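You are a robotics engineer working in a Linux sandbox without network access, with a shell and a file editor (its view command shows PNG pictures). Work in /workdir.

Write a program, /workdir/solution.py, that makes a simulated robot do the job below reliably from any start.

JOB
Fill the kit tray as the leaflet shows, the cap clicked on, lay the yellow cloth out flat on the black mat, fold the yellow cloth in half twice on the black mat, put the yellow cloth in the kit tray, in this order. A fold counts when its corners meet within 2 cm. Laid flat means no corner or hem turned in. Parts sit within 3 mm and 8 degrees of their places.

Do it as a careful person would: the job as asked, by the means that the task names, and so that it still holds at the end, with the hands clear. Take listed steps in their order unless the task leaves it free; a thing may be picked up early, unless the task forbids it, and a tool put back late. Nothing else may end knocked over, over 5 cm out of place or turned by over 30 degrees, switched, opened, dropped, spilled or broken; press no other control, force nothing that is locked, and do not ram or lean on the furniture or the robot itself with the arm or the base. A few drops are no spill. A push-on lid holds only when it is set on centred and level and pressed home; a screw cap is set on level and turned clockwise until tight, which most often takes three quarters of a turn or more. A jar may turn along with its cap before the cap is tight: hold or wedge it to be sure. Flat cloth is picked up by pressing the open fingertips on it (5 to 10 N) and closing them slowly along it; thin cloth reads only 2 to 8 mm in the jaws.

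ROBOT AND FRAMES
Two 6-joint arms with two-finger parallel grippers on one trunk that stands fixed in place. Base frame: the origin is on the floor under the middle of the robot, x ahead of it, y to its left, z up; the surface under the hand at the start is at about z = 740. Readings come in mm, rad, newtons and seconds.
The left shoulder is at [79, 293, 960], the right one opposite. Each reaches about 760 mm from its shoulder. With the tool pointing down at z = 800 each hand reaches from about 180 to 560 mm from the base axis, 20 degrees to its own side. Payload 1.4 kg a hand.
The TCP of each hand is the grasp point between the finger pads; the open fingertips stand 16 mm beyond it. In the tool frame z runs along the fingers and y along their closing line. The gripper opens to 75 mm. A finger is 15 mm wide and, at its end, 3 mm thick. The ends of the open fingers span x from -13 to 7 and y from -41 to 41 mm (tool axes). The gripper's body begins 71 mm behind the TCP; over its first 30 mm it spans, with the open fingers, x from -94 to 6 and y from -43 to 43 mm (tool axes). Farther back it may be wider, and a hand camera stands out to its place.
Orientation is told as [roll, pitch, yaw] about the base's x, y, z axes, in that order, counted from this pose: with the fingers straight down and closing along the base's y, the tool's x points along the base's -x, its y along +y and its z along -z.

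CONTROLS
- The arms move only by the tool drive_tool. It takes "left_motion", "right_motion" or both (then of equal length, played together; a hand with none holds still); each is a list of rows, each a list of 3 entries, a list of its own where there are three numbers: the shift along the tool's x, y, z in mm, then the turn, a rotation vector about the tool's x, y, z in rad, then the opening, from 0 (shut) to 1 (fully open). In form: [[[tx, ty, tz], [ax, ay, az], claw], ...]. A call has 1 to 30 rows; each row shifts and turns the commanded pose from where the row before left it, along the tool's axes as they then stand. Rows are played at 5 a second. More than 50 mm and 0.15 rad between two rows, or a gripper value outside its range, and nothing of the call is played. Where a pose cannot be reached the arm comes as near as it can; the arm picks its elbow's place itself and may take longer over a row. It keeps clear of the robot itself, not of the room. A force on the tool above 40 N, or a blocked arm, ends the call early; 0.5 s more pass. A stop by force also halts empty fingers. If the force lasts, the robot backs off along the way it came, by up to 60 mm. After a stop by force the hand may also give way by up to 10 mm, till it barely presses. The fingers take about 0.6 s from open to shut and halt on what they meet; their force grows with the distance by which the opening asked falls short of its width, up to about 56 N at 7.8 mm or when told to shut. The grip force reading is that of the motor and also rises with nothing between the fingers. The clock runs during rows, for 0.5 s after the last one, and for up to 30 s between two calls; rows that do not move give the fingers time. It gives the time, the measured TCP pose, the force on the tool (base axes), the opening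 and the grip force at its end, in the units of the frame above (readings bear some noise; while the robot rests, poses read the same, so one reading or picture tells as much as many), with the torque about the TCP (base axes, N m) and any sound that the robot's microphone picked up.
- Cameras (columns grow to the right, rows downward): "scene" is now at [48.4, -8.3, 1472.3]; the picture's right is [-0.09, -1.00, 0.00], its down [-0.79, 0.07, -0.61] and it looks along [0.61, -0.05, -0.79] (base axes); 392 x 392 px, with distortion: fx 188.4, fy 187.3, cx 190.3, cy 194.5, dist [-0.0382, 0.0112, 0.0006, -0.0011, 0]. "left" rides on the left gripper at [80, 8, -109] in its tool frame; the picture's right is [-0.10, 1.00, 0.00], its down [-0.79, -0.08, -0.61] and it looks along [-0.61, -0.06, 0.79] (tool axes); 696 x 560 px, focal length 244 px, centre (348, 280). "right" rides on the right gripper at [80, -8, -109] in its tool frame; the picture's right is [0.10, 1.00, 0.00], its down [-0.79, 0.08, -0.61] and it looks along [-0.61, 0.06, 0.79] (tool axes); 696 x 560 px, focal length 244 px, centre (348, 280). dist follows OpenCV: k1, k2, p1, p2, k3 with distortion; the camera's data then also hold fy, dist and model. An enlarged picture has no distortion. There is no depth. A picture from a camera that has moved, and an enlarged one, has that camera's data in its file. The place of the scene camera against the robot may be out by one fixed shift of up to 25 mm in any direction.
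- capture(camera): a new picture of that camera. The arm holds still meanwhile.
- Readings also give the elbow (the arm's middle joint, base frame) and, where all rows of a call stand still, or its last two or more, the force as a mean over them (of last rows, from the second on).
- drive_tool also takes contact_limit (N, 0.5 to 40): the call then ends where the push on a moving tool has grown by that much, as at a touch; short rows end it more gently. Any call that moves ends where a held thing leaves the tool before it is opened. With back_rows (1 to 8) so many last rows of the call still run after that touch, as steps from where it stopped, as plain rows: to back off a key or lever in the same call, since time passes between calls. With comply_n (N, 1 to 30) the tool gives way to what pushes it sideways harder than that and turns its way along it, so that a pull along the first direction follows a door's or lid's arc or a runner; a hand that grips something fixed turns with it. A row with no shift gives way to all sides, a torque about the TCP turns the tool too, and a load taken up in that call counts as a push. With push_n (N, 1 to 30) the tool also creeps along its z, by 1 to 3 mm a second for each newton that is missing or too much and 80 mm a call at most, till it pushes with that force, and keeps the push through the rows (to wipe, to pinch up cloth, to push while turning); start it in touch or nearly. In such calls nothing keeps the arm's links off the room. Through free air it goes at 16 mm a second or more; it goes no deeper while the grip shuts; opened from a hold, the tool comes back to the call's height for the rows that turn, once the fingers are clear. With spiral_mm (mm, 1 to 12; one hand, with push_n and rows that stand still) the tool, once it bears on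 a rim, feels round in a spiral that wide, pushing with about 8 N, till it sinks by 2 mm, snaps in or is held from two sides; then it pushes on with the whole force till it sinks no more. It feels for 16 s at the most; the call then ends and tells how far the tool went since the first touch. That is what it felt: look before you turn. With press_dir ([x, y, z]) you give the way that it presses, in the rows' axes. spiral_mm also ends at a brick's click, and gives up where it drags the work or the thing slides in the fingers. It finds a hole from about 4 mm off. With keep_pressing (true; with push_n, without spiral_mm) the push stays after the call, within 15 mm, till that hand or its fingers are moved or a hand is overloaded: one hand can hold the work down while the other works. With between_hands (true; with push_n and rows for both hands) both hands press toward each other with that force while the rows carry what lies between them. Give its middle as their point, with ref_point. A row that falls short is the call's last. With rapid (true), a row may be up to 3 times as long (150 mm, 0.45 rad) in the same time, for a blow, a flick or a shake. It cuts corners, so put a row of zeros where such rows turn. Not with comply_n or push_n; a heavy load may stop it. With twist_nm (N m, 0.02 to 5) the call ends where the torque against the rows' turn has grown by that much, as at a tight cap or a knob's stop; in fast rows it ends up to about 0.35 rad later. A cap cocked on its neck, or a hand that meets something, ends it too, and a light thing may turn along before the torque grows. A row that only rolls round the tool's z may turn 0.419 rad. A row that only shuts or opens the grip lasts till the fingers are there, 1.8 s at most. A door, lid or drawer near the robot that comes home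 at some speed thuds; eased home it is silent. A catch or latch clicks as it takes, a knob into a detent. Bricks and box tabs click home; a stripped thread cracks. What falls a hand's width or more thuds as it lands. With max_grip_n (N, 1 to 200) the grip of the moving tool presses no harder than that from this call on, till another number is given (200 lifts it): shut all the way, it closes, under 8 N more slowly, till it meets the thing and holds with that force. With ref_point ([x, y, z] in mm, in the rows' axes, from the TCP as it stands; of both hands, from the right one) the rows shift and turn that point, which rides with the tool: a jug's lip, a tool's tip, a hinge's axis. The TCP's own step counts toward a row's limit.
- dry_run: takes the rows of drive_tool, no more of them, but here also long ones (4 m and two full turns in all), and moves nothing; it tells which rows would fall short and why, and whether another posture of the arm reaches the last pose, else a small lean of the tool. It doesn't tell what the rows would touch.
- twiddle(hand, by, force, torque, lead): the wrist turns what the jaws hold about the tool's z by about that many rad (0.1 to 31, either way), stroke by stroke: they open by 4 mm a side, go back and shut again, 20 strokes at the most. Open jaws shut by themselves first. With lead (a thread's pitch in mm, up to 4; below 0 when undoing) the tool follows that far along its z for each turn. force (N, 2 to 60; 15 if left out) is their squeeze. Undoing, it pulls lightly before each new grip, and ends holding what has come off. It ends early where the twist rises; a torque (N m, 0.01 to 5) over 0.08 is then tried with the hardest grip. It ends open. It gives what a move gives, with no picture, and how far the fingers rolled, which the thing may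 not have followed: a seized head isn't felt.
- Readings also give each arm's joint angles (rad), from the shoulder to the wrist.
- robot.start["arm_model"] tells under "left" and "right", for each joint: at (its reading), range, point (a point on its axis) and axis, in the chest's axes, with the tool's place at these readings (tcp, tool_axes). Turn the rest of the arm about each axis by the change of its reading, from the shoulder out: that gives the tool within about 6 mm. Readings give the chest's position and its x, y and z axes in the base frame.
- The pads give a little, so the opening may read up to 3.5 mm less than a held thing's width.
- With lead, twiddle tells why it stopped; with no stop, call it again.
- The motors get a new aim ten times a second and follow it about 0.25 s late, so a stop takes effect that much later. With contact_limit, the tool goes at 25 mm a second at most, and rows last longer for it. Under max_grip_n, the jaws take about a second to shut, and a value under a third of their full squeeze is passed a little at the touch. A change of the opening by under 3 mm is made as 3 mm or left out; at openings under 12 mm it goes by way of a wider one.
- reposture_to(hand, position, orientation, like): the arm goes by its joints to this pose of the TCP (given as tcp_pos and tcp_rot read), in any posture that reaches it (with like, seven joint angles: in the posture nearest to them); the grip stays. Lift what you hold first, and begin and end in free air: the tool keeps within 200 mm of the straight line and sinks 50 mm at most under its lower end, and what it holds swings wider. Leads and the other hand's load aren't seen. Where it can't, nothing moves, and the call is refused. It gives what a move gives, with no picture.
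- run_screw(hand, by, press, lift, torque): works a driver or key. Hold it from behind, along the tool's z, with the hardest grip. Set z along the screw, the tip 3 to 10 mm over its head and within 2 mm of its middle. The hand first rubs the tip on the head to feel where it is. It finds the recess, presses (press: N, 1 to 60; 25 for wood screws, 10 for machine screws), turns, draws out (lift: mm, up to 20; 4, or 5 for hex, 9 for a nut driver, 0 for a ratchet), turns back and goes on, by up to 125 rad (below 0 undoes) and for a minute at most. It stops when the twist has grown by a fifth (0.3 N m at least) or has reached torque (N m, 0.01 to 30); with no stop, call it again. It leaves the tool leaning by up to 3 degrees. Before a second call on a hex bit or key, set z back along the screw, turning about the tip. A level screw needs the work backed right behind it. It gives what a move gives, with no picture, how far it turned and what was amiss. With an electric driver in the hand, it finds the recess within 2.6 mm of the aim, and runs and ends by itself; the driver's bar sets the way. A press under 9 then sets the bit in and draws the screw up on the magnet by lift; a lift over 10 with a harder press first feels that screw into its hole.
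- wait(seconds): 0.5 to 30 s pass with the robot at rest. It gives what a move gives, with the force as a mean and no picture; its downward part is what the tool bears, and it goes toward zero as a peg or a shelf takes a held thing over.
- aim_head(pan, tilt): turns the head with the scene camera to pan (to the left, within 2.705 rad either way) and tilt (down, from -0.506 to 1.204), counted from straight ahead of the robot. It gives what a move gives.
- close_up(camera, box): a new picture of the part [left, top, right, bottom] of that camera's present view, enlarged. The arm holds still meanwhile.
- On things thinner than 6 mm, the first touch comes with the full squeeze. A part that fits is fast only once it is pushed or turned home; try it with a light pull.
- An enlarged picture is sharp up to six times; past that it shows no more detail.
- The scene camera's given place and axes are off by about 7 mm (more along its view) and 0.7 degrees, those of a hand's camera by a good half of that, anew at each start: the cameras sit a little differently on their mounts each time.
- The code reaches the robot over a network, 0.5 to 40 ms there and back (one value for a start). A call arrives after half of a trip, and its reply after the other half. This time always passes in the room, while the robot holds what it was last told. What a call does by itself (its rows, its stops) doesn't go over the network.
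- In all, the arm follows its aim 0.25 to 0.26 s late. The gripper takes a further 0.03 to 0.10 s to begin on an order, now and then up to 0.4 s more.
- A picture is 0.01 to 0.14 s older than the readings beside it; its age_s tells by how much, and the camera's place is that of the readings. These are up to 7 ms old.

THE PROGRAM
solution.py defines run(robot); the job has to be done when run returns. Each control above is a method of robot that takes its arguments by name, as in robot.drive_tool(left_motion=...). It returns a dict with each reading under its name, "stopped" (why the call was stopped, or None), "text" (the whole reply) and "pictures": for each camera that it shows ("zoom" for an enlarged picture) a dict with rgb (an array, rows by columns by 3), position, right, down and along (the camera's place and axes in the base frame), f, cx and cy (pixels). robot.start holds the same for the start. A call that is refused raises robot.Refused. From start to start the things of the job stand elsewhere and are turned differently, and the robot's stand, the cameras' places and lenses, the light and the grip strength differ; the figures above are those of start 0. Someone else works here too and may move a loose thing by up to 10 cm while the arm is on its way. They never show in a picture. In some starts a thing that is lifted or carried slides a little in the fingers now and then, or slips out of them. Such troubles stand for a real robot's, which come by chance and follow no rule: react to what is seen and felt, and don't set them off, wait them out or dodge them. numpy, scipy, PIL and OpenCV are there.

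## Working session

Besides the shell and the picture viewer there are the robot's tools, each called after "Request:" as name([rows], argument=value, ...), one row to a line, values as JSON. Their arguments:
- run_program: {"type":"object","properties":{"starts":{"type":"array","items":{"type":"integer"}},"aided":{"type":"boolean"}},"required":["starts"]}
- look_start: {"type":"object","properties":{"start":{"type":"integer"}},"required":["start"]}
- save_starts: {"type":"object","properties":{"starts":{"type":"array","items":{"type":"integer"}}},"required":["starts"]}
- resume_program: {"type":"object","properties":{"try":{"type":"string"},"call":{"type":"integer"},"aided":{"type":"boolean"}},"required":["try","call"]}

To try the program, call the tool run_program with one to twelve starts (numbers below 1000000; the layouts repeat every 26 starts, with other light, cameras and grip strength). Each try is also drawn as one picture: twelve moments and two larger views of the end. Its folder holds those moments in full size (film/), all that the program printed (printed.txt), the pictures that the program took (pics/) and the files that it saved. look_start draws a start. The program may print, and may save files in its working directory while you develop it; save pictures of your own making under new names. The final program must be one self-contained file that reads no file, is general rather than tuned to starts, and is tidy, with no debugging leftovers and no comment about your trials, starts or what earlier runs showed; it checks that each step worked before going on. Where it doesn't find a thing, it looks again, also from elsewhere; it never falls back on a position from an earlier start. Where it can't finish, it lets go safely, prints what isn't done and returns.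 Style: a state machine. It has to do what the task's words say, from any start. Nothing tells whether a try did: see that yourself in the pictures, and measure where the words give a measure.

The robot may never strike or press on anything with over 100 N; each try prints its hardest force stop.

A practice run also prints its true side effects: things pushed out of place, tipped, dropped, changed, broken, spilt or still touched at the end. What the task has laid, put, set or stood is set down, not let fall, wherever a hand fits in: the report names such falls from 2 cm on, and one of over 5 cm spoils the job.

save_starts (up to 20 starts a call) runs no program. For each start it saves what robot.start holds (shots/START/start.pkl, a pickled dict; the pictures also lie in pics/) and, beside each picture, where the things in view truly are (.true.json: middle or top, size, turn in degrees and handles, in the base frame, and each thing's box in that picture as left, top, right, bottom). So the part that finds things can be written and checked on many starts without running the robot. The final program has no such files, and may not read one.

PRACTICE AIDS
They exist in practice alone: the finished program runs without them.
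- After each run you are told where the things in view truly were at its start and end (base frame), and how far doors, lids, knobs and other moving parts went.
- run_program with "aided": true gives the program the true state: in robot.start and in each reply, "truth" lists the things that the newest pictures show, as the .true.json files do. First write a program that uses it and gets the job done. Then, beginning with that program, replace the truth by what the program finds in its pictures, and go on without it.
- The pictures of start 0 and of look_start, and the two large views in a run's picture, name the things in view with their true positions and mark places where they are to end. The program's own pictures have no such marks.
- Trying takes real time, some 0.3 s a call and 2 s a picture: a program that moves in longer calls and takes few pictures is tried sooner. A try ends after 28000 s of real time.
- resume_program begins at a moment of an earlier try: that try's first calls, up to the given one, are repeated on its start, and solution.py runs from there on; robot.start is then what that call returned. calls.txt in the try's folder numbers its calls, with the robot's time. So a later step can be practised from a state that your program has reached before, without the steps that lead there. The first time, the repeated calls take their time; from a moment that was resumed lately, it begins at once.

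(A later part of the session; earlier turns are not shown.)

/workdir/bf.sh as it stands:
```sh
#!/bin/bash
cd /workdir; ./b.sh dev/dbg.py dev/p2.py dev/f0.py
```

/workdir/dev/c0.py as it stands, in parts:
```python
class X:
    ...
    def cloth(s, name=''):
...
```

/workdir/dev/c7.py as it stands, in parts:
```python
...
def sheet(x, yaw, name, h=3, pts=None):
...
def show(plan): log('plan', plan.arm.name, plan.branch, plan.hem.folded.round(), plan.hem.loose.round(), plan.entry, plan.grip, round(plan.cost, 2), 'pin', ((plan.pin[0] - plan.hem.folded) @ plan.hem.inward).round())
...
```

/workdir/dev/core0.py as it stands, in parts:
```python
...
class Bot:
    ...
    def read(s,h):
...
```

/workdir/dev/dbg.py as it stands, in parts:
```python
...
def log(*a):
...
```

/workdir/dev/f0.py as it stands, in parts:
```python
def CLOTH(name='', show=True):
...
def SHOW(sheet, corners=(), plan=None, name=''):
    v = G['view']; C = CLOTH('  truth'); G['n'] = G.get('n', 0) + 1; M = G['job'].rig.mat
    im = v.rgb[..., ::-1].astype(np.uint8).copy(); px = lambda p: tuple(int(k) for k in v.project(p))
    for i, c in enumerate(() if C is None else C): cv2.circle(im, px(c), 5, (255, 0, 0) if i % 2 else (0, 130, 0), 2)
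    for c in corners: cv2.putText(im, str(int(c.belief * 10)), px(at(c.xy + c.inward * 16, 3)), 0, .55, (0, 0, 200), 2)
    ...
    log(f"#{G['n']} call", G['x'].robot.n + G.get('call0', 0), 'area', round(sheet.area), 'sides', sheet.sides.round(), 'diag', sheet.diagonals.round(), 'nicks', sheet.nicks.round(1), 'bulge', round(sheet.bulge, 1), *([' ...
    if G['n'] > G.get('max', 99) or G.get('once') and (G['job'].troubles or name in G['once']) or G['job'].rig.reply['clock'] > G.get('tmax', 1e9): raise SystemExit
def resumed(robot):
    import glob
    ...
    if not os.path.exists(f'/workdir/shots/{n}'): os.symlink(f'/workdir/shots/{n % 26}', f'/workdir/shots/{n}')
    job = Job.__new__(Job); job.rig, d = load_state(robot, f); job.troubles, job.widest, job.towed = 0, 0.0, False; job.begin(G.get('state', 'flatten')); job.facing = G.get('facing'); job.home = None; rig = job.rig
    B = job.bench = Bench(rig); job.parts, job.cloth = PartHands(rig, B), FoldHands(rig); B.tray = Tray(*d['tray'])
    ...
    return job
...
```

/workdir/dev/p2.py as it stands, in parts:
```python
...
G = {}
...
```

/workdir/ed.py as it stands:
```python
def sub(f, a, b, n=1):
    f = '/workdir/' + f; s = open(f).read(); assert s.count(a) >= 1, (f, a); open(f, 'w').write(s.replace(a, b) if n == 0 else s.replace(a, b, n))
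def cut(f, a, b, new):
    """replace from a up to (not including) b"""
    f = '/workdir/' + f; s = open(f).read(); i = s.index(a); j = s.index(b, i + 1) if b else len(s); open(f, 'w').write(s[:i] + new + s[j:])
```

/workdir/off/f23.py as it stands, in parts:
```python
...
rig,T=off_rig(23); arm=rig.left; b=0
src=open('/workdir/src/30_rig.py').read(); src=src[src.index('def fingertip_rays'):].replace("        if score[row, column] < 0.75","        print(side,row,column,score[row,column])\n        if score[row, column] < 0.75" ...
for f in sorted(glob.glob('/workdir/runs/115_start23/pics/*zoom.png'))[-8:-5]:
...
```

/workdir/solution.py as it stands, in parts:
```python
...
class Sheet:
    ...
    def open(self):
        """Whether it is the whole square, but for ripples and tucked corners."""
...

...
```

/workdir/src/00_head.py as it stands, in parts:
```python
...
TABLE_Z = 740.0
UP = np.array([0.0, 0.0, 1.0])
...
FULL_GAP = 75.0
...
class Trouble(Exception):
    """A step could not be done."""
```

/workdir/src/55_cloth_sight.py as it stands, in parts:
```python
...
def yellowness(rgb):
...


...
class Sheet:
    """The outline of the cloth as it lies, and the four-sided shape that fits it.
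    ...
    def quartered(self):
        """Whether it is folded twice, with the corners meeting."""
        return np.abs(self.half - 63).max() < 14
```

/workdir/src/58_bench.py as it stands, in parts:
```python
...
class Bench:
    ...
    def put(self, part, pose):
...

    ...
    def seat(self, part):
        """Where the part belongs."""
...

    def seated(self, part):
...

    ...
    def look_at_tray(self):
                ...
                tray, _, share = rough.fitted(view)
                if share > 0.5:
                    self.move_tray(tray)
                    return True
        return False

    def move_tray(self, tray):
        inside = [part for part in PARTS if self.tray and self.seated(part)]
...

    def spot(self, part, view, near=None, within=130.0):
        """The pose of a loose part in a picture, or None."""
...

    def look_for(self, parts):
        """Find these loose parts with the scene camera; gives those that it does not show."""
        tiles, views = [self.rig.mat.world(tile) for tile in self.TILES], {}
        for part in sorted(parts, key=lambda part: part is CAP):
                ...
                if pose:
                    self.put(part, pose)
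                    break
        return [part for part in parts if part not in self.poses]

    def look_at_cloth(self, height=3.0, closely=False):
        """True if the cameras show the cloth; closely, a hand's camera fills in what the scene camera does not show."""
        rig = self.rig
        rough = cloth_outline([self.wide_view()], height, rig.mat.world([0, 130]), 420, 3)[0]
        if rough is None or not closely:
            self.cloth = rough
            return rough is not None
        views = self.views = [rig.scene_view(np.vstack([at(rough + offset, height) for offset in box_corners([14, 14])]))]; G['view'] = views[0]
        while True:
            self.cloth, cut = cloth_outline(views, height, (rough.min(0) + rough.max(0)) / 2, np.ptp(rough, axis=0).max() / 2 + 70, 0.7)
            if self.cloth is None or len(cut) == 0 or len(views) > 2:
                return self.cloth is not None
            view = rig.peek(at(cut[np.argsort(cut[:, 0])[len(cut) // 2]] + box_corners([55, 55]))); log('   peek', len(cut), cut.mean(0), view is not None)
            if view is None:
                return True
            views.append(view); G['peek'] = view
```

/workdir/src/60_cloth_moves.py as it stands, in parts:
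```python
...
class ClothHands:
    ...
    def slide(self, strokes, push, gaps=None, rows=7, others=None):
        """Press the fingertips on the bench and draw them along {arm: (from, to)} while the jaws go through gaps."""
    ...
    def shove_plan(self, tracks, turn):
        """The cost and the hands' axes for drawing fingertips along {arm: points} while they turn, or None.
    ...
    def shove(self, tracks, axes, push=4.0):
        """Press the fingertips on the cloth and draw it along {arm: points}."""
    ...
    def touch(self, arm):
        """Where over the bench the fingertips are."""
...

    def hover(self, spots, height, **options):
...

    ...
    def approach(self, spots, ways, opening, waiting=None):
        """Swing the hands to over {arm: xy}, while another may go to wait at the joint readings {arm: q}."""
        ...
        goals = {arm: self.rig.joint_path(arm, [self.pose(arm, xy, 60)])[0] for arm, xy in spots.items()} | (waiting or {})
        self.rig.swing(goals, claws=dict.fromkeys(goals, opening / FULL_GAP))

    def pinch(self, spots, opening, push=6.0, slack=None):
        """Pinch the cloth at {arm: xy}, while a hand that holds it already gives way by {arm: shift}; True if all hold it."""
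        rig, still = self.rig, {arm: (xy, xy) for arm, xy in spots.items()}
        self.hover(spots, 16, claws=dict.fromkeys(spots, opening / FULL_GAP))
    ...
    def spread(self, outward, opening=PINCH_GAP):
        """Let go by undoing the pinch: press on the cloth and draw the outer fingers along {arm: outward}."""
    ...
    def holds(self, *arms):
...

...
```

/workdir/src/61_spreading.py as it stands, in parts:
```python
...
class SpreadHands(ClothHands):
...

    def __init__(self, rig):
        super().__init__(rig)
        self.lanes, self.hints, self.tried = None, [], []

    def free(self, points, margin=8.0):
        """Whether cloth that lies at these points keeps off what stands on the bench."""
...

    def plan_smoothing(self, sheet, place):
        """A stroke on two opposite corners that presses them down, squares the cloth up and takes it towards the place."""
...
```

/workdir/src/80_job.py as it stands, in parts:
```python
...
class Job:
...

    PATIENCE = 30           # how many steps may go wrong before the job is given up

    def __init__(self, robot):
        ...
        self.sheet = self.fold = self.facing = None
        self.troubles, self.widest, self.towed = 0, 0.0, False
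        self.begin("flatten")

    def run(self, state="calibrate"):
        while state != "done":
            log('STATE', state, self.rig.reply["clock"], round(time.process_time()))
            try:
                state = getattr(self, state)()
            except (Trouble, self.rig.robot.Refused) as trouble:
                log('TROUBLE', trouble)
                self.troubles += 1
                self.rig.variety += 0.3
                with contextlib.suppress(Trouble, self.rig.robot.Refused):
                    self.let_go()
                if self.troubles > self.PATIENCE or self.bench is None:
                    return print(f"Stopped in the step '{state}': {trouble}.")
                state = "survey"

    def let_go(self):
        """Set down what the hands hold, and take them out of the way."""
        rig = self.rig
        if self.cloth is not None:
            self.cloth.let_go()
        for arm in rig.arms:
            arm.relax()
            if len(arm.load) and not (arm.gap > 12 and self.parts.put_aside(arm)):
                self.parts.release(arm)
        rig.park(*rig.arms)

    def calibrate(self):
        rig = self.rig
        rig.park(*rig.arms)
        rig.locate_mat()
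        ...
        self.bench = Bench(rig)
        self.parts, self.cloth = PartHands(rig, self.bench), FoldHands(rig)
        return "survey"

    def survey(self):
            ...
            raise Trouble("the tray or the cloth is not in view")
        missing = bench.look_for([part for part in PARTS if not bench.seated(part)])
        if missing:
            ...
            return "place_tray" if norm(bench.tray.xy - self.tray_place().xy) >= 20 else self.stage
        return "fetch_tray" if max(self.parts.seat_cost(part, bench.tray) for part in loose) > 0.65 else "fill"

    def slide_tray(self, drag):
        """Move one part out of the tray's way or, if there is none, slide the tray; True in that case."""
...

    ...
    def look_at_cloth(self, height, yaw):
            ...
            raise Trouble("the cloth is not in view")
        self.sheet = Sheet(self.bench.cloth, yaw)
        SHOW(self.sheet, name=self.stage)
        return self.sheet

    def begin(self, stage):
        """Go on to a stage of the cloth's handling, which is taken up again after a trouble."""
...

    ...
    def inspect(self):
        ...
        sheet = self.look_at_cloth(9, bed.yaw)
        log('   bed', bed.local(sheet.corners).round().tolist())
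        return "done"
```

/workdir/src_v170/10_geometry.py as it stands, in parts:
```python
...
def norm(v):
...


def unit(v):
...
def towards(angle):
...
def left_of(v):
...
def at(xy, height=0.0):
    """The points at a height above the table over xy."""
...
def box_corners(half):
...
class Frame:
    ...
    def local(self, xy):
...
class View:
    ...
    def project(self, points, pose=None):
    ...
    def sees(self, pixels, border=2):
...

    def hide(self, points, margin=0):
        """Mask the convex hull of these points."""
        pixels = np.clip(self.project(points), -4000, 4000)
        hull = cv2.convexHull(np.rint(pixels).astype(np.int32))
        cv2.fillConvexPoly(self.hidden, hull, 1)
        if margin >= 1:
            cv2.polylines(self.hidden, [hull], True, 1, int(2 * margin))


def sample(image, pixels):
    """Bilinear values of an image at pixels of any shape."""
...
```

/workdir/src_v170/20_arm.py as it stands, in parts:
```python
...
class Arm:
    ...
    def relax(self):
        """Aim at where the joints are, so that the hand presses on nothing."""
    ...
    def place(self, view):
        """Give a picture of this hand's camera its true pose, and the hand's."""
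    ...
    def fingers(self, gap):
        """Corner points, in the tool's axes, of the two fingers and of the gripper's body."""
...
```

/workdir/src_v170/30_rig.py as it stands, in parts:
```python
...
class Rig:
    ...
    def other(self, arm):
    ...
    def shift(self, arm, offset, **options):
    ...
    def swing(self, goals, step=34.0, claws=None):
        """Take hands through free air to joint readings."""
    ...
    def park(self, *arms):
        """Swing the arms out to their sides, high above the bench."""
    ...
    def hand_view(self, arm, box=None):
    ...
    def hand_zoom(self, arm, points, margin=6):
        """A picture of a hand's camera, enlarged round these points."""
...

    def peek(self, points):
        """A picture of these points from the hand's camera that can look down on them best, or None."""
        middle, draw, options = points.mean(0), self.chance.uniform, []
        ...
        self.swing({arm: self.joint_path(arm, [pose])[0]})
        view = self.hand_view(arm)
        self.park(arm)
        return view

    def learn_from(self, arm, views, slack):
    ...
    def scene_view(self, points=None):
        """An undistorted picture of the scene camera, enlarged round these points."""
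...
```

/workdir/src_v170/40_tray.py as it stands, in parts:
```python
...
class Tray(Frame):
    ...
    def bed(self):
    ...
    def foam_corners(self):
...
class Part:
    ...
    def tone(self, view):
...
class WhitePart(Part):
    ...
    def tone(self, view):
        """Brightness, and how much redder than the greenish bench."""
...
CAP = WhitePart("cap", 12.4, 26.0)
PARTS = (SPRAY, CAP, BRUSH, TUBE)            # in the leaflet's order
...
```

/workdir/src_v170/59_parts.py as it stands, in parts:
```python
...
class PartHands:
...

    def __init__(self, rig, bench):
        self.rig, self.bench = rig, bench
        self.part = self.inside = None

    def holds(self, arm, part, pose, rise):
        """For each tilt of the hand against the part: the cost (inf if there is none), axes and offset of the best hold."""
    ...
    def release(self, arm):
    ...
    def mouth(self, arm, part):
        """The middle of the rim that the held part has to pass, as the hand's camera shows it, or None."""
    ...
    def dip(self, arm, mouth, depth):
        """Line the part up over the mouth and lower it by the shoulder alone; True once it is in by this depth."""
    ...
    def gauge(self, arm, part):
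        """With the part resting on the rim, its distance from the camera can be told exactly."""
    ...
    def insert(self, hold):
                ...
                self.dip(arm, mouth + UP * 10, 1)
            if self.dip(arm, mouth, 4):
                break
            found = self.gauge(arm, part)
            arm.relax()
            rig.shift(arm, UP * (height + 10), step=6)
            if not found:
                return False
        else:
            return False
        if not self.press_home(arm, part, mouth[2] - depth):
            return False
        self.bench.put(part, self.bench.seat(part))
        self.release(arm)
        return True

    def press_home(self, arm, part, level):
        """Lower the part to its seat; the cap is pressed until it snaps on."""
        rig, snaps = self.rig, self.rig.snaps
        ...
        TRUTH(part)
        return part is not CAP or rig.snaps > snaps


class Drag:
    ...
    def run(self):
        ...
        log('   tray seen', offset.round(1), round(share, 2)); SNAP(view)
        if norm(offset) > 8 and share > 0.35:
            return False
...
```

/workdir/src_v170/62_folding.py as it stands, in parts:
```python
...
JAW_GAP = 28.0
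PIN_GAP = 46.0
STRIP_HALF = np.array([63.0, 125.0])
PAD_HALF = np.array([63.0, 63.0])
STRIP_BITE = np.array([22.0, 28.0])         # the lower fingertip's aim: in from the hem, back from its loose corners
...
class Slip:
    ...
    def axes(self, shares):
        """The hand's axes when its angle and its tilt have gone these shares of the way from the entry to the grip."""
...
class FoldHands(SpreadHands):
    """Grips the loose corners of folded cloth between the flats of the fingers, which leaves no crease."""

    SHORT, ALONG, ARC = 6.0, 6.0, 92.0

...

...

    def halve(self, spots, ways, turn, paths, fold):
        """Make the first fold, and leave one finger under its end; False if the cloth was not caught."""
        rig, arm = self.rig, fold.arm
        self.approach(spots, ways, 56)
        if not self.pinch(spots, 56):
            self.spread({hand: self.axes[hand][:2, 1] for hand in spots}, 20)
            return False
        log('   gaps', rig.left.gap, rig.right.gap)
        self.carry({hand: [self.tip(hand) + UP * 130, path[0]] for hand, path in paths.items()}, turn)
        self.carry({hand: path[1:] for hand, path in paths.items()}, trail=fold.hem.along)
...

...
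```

```bash
cd /workdir; cat > /tmp/e1.py <<'EOF'
from ed import *
# --- insertion: a part that does not go down is still on the rim
sub('src/59_parts.py', '''            if self.dip(arm, mouth, 4):
                break
            found = self.gauge(arm, part)
            arm.relax()
            rig.shift(arm, UP * (height + 10), step=6)
            if not found:
                return False
        else:
            return False
        if not self.press_home(arm, part, mouth[2] - depth):
            return False
        self.bench.put(part, self.bench.seat(part))
        self.release(arm)
        return True
''', '''            if self.dip(arm, mouth, 4) and self.press_home(arm, part, mouth[2] - depth):
                self.bench.put(part, self.bench.seat(part))
                self.release(arm)
                return True
            found = self.gauge(arm, part)
            arm.relax()
            rig.shift(arm, UP * (height + 10 + max(mouth[2] - self.held(arm.pose)[0][2], 0)), step=6)
            if not found:
                return False
        return False
''')
sub('src/59_parts.py', '''        """Lower the part to its seat; the cap is pressed until it snaps on."""''', '''        """True if the part goes down to its seat; the cap is pressed until it snaps on."""''')
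sub('src/59_parts.py', '''        return part is not CAP or rig.snaps > snaps
''', '''        return rig.snaps > snaps if part is CAP else self.held(arm.pose)[0][2] < level + 8
''')
sub('src/59_parts.py', "if norm(offset) > 8 and share > 0.35:", "if norm(offset) > 15 and share > 0.35:")
# --- looking from elsewhere
sub('src/30_rig.py', '''    def peek(self, points):
        """A picture of these points from the hand's camera that can look down on them best, or None."""''', '''    def peek(self, points, enlarged=False):
        """A picture of these points from the hand's camera that can look down on them best, or None."""''')
sub('src/30_rig.py', '''        view = self.hand_view(arm)
        self.park(arm)
        return view
''', '''        view = self.hand_zoom(arm, points, 20) if enlarged else self.hand_view(arm)
        self.park(arm)
        return view
''')
sub('src/58_bench.py', '''    def look_for(self, parts):
        """Find these loose parts with the scene camera; gives those that it does not show."""
''', '''    def look_for(self, parts):
        """Find these loose parts with the scene camera, or else with the hands' cameras; gives those that none shows."""
''')
sub('src/58_bench.py', '''                    self.put(part, pose)
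                    break
        return [part for part in parts if part not in self.poses]
''', '''                    self.put(part, pose)
                    break
        away = unit(self.cloth.mean(0) - self.rig.scene["position"][:2])
        for xy in [self.cloth[(self.cloth @ away).argmax()], self.cloth.mean(0), *tiles]:
            missing = [part for part in parts if part not in self.poses]
            view = missing and self.rig.peek(at(xy + box_corners([90, 90])), enlarged=True)
            for part in missing if view else ():
                self.put(part, self.spot(part, view)); log('   peeked', part.name, self.poses.get(part))
        return [part for part in parts if part not in self.poses]

    def stands_right(self, part, view):
        """Whether the part's colour keeps within the outline that it has when it is in its place."""
        foot, axis = self.poses[part]
        rings = [foot + axis * height + at(towards(np.arange(12) * np.pi / 6) * (part.radius + out), -TABLE_Z)
                 for out, over in ((3, 4), (22, 22)) for height in (0, part.bands[-1][1] + over)]
        inner, outer = (view.covered(np.vstack(pair)) for pair in (rings[:2], rings[2:]))
        coloured = (part.tone(view) > 0.5) & outer
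        log('   stands', part.name, coloured.sum(), (coloured & ~inner).sum())
        return (coloured & ~inner).sum() <= 0.15 * coloured.sum() + 20

    def cloth_unmoved(self):
        """Whether the scene camera shows the cloth's edge where it was seen last."""
        view = self.rig.scene_view(np.vstack([at(self.cloth + offset) for offset in box_corners([14, 14])]))
        inward = left_of(unit(np.roll(self.cloth, -4, 0) - np.roll(self.cloth, 4, 0)))
        pixels = view.project(at(np.array([self.cloth + inward * 7, self.cloth - inward * 7]), 4))
        inner, outer = sample(yellowness(view.rgb), pixels)[:, view.sees(pixels).all(0)] > 0.6
        log('   unmoved', (outer | ~inner).sum(), len(inner))
        return (outer | ~inner).sum() < 0.3 * len(inner) + 30
''')
sub('src/10_geometry.py', '''    def hide(self, points, margin=0):
        """Mask the convex hull of these points."""
        pixels = np.clip(self.project(points), -4000, 4000)
        hull = cv2.convexHull(np.rint(pixels).astype(np.int32))
        cv2.fillConvexPoly(self.hidden, hull, 1)
        if margin >= 1:
            cv2.polylines(self.hidden, [hull], True, 1, int(2 * margin))
''', '''    def covered(self, points, margin=0):
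        """A mask of the convex hull of these points."""
        pixels, mask = np.clip(self.project(points), -4000, 4000), np.zeros_like(self.hidden)
        hull = cv2.convexHull(np.rint(pixels).astype(np.int32))
        cv2.fillConvexPoly(mask, hull, 1)
        if margin >= 1:
            cv2.polylines(mask, [hull], True, 1, int(2 * margin))
        return mask > 0

    def hide(self, points, margin=0):
        self.hidden |= self.covered(points, margin)
''')
sub('src/58_bench.py', '''                if share > 0.5:
                    self.move_tray(tray)
                    return True
''', '''                if share > 0.5:
                    self.move_tray(tray)
                    return True
''')
sub('src/58_bench.py', '''    def move_tray(self, tray):''', '''    def check_seats(self):
        """Forget where those parts are that do not stand in the tray as they should."""
        inside = [part for part in PARTS if self.seated(part) and part is not CAP]
        view = inside and self.rig.scene_view(np.vstack([self.tray.foam_corners() + UP * height for height in (0, 70)]))
        for part in inside:
            if not self.stands_right(part, view):
                log('   WOULD FORGET', part.name) or G.get('forget') and self.put(part, None)

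    def move_tray(self, tray):''')
# --- cloth hands know the bench
sub('src/60_cloth_moves.py', '''    def __init__(self, rig):
        self.rig = rig
        self.yaw, self.axes, self.bite = {}, {}, {}
        self.holding = set()
''', '''    def __init__(self, rig, bench):
        self.rig, self.bench = rig, bench
        self.yaw, self.axes, self.bite = {}, {}, {}
        self.holding, self.untouched = set(), False
''')
sub('src/60_cloth_moves.py', '''        self.rig.swing(goals, claws=dict.fromkeys(goals, opening / FULL_GAP))
''', '''        self.rig.swing(goals, claws=dict.fromkeys(goals, opening / FULL_GAP))
        untouched, self.untouched = self.untouched, False
        if untouched and not self.bench.cloth_unmoved():
            raise Trouble("the cloth has been moved")
''')
sub('src/61_spreading.py', '''    def __init__(self, rig):
        super().__init__(rig)
''', '''    def __init__(self, rig, bench):
        super().__init__(rig, bench)
''')
sub('src/61_spreading.py', '''    def plan_smoothing(self, sheet, place):''', '''    def plan_clearing(self, xy):
        """A stroke that draws the cloth's edge away from this place, or None."""
        outline = self.bench.cloth
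        edge, way = outline[norm(outline - xy).argmin()], unit(outline.mean(0) - xy)
        tracks = ({arm: np.linspace(edge + way * depth, edge + way * (depth + 55), 6)} for depth in (40, 55, 70) for arm in self.rig.arms)
        return next(((track, plan[1]) for track in tracks if (plan := self.shove_plan(track, 0.0))), None)

    def plan_smoothing(self, sheet, place):''')
sub('src/80_job.py', "FoldHands(rig)", "FoldHands(rig, self.bench)")
sub('dev/f0.py', "FoldHands(rig)", "FoldHands(rig, B)")
sub('src/80_job.py', '''        self.sheet = Sheet(self.bench.cloth, yaw)
''', '''        self.sheet, self.cloth.untouched = Sheet(self.bench.cloth, yaw), True
''')
sub('src/80_job.py', '''        missing = bench.look_for(''', '''        bench.check_seats()
        missing = bench.look_for(''')
sub('src/80_job.py', '''        return "fetch_tray" if max(''', '''        if self.crowded(loose[0]) and self.clearings < 3:
            return "clear"
        return "fetch_tray" if max(''')
sub('src/80_job.py', '''    def slide_tray(self, drag):''', '''    def crowded(self, part):
        """Whether the cloth lies so near the part that a finger would catch it."""
        xy = self.bench.poses[part][0][:2]
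        return cv2.pointPolygonTest(self.bench.cloth.astype(np.float32), tuple(xy), True) > -part.radius - 8

    def clear(self):
        """Draw the cloth away from the part that is to be picked up next."""
        self.clearings += 1
        part = next(part for part in PARTS if not self.bench.seated(part))
        plan = self.cloth.plan_clearing(self.bench.poses[part][0][:2]); log('   clear', part.name, bool(plan))
        if plan is not None:
            self.cloth.shove(*plan)
        return "survey"

    def slide_tray(self, drag):''')
sub('src/80_job.py', "self.troubles, self.widest, self.towed = 0, 0.0, False", "self.troubles, self.clearings, self.widest, self.towed = 0, 0, 0.0, False")
# --- an even pinch for the first fold
sub('src/62_folding.py', '''    def halve(self, spots, ways, turn, paths, fold):
        """Make the first fold, and leave one finger under its end; False if the cloth was not caught."""
        rig, arm = self.rig, fold.arm
        self.approach(spots, ways, 56)
        if not self.pinch(spots, 56):
            self.spread({hand: self.axes[hand][:2, 1] for hand in spots}, 20)
            return False
        log('   gaps', rig.left.gap, rig.right.gap)
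''', '''    def flaps(self, arm, inward):
        """How far the pinched cloth reaches to the left and to the right of a line that runs inward from the fingers."""
        view, steps = self.rig.hand_view(arm), np.arange(70, 135, 0.5)
        points = self.touch(arm) + inward * np.arange(0, 31, 5)[:, None, None] + left_of(inward) * np.outer([1, -1], steps)[:, None, :, None]
        pixels = view.project(at(points, 2))
        reaches = steps[0] + 0.5 * (sample(yellowness(view.rgb), pixels) > 0.6).sum(-1)
        seen = view.sees(pixels).all(-1); SNAP2(view, 'flaps_' + arm.name, pixels)
        return np.array([np.median(side[good]) for side, good in zip(reaches, seen)]) if seen.any(1).all() else None

    def pinch_evenly(self, spots):
        """Pinch the flat cloth on its middle line, and again where the two flaps come out unequal.

        Gives the length of each hand's flaps, or None if the cloth is not held."""
        rig, lengths = self.rig, {}
        inward = {arm: unit(spots[rig.other(arm)] - spots[arm]) for arm in spots}
        for last in (False, False, False, True):
            held, again = self.pinch(spots, CREASE_GAP), {}
            for arm, xy in spots.items():
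                flaps = self.flaps(arm, inward[arm]) if self.holds(arm) else np.zeros(2)
                log('   flaps', arm.name, flaps, 'gap', arm.gap, 'miss', ((self.touch(arm) - xy) @ np.c_[inward[arm], left_of(inward[arm])]).round(1)); FLAPS(arm, inward[arm])
                lengths[arm] = 100.0 if flaps is None else flaps.mean()
                if flaps is not None and (np.ptp(flaps) > 5 or not self.holds(arm)):
                    again[arm] = xy + left_of(inward[arm]) * np.clip((flaps[0] - flaps[1]) / 2, -12, 12)
            if not again or last:
                return lengths if held else None
            still = {arm: (spots[arm], spots[arm]) for arm in again}
            self.hover({arm: spots[arm] for arm in again}, 2, step=6)
            self.slide(still, 6, rows=2)
            self.slide(still, 6, (0, CREASE_GAP))
            self.hover({arm: spots[arm] for arm in again}, 16, step=6)
            spots = again

    def halve(self, spots, ways, turn, paths, fold):
        """Make the first fold, and leave one finger under its end; False if the cloth was not caught."""
        rig, arm = self.rig, fold.arm
        self.approach(spots, ways, CREASE_GAP)
        lengths = self.pinch_evenly(spots)
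        if lengths is None:
            self.spread({hand: self.axes[hand][:2, 1] for hand in spots}, 20)
            return False
        excess = {hand: np.clip((lengths[hand] - lengths[rig.other(hand)]) / 2, -5, 5) for hand in spots}
        paths = {hand: np.array(path) - np.r_[fold.hem.along, 0] * excess[hand] for hand, path in paths.items()}
''')
sub('src/62_folding.py', "PIN_GAP = 46.0\n", "PIN_GAP = 46.0\nCREASE_GAP = 56.0\n")
sub('src/62_folding.py', "SHORT, ALONG, ARC = 6.0, 6.0, 92.0", "SHORT, ALONG, ARC = 6.0, 4.0, 92.0")
sub('src/55_cloth_sight.py', "        return np.abs(self.half - 63).max() < 14", "        return np.abs(self.half - 65).max() < 12 and 14000 < self.area < 20500")
sub('src/80_job.py', '''        log('   bed', bed.local(sheet.corners).round().tolist())
        return "done"
''', '''        log('   bed', bed.local(sheet.corners).round().tolist(), np.abs(bed.local(sheet.outline)).max(0).round())
        return "done" if sheet.area < 21500 and (np.abs(bed.local(sheet.outline)) < 102).all() else self.begin("flatten")
''')
EOF
python3 /tmp/e1.py; cat >> dev/f0.py <<'EOF'
def SNAP2(v, name, pixels):
    im = v.rgb[..., ::-1].astype(np.uint8).copy(); G['k'] = G.get('k', 0) + 1
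    for p in pixels[:, :, [0, 60, -1]].reshape(-1, 2): cv2.circle(im, tuple(int(k) for k in np.clip(p, -999, 999)), 1, (255, 0, 0), -1)
    cv2.imwrite(f"f{G['k']:02d}_{name}.png", im)
def FLAPS(arm, inward):
    C = CLOTH(show=False)
    if C is None: return
    L = (C[:, :2] - G['job'].cloth.touch(arm)) @ np.c_[inward, left_of(inward)]; L = L[np.argsort(L[:, 0])[:2]]
    log('      true flaps', L[np.argsort(-L[:, 1])].round().tolist())
EOF
sed -n '/^def at(/,/^def /p' src/10_geometry.py; cat b.sh cl.sh
```

```text
def at(xy, height=0.0):
    """The points at a height above the table over xy."""
    xy = np.asarray(xy, float)[..., :2]
    z = TABLE_Z + np.asarray(height, float)
    shape = np.broadcast_shapes(xy.shape[:-1], z.shape)
    return np.concatenate([np.broadcast_to(xy, shape + (2,)), np.broadcast_to(z, shape)[..., None]], -1)


def hand_axes(yaw, tilt=0.0, lean=None):
#!/bin/bash
cd /workdir; cat src/*.py "$@" > solution.py; python3 -m py_compile solution.py
#!/bin/bash
# cloth logs and pictures of the last N runs
cd /workdir; ds=$(ls -d runs/* | tail -$1); for d in $ds; do echo "== $d"; grep -E "^TROUBLE" $d/log.txt | sort | uniq -c; (grep -q "PARTS DONE" $d/log.txt && sed -n '/PARTS DONE/,$p' $d/log.txt || cat $d/log.txt) | grep -E "${2:-.}" | sed 's/np.float64//g; s/array//g; s/, /,/g' | cut -c1-${5:-200}; done
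python3 - $ds <<P
import sys, glob, cv2, numpy as np
h, cols = ${4:-190}, ${3:-8}; rows = []
for d in sys.argv[1:]:
    ims = []
    for f in sorted(glob.glob(d + '/s[0-9]*.png')):
        im = cv2.imread(f); im = cv2.resize(im, (h, h), interpolation=cv2.INTER_AREA); cv2.putText(im, d.split('start')[-1] + ' ' + f.split('/s')[-1][:-4], (2, 12), 0, .42, (0, 0, 255), 1, cv2.LINE_AA); ims.append(im)
    for i in range(0, len(ims), cols): r = ims[i:i + cols]; rows.append(np.hstack(r + [np.zeros((h, h, 3), np.uint8)] * (cols - len(r))))
cv2.imwrite('view/a.png', np.vstack(rows) if rows else np.zeros((9, 9, 3), np.uint8))
P
```

```bash
cd /workdir; cat > /tmp/e2.py <<'EOF'
from ed import *
cut('src/80_job.py', '    PATIENCE = 30', '    def __init__', '''    STEPS = 160             # how many steps the job may take
    PATIENCE = 12           # how many of them may go wrong in a row

''')
cut('src/80_job.py', '    def run(self, state="calibrate"):', '    def let_go(self):', '''    def run(self, state="calibrate"):
        reason = "it takes too many steps"
        for _ in range(self.STEPS):
            log('STATE', state, self.rig.reply["clock"], round(time.process_time()), round(time.time() - G.setdefault('t0', time.time())))
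            try:
                following = getattr(self, state)()
                self.troubles *= state in ("survey", "flatten")
            except Exception as trouble:
                log('TROUBLE', trouble, *([] if isinstance(trouble, Trouble) else [__import__('traceback').format_exc()[-600:]]))
                following, self.troubles = "survey" if self.bench else "calibrate", self.troubles + 1
                self.rig.variety += 0.3
                with contextlib.suppress(Exception):
                    self.let_go()
                if self.troubles >= self.PATIENCE:
                    reason = trouble
                    break
            state = following
            if state == "done":
                return
        with contextlib.suppress(Exception):
            self.let_go()
        print(f"Stopped in the step '{state}', as {reason}. Not done: {', '.join(self.left_to_do())}.")

    def left_to_do(self):
        steps = [f"putting the {part.name} in its place" for part in PARTS if not (self.bench and self.bench.seated(part))]
        steps += ["laying the cloth out flat", "folding it twice"] * (self.stage == "flatten")
        return steps + ["putting the cloth in the tray"]

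''')
sub('dev/f0.py', "if G['n'] > G.get('max', 99) or", "if G['n'] > G.get('max', 99) + 6 * (name != 'flatten') or")
sub('dev/f0.py', "job.troubles, job.widest, job.towed = 0, 0.0, False", "job.troubles, job.clearings, job.widest, job.towed = 0, 0, 0.0, False")
EOF
python3 /tmp/e2.py; echo "max=17, tmax=1700" > dev/params.txt; ./bf.sh; cat src/00_head.py; cat > off/names.py <<'EOF'
"""crude undefined-name check"""
import ast, builtins, sys
src = open(sys.argv[1] if len(sys.argv) > 1 else '/workdir/solution.py').read(); tree = ast.parse(src)
defined = set(dir(builtins))
for n in ast.walk(tree):
    if isinstance(n, (ast.FunctionDef, ast.ClassDef)): defined.add(n.name)
    if isinstance(n, ast.Name) and isinstance(n.ctx, (ast.Store, ast.Del)): defined.add(n.id)
    if isinstance(n, ast.arg): defined.add(n.arg)
    if isinstance(n, ast.ExceptHandler) and n.name: defined.add(n.name)
    if isinstance(n, (ast.Import, ast.ImportFrom)): defined |= {(a.asname or a.name).split('.')[0] for a in n.names}
print('undefined', sorted({n.id for n in ast.walk(tree) if isinstance(n, ast.Name) and n.id not in defined}))
used = {n.id for n in ast.walk(tree) if isinstance(n, ast.Name) and isinstance(n.ctx, ast.Load)} | {n.attr for n in ast.walk(tree) if isinstance(n, ast.Attribute) and isinstance(n.ctx, ast.Load)} | {n.value for n in ast.walk(tree) if isinstance(n, ast.Constant) and isinstance(n.value, str)}
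print('unused', sorted({n.name for n in ast.walk(tree) if isinstance(n, (ast.FunctionDef, ast.ClassDef))} - used))
print('unused names', sorted({n.id for b in [tree] + [c for c in tree.body if isinstance(c, ast.ClassDef)] for s in b.body if isinstance(s, ast.Assign) for t in s.targets for n in ast.walk(t) if isinstance(n, ast.Name)} - used))
print('unused attrs', sorted({n.attr for n in ast.walk(tree) if isinstance(n, ast.Attribute) and isinstance(n.ctx, ast.Store)} - used))
EOF
python3 off/names.py
```

```text
"""Pack the screen care kit: parts into the foam, cap on, cloth flat, folded twice, into the tray.

Lengths are in mm and angles in rad. The world frame is the base frame as the scene camera first
sees the mat in it; both arms and all cameras are calibrated against the mat's edges.
"""
import contextlib
import functools
import itertools

import cv2
import numpy as np
from scipy import ndimage, optimize
from scipy.spatial.transform import Rotation
from scipy.special import expit

HANDS = ("left", "right")
TABLE_Z = 740.0
UP = np.array([0.0, 0.0, 1.0])
TOOL_DOWN = np.diag([-1.0, 1.0, -1.0])
FULL_GAP = 75.0
TIP = 16.0                                  # the fingertips stand this far beyond the TCP
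MAT_HALF = np.array([155.0, 175.0])         # along the bench's depth and width


class Trouble(Exception):
    """A step could not be done."""

undefined ['go']
unused ['FILM', '__getattr__', 'persistent_id', 'persistent_load', 'rotvec', 'vload']
unused names ['_LOG']
unused attrs []
```

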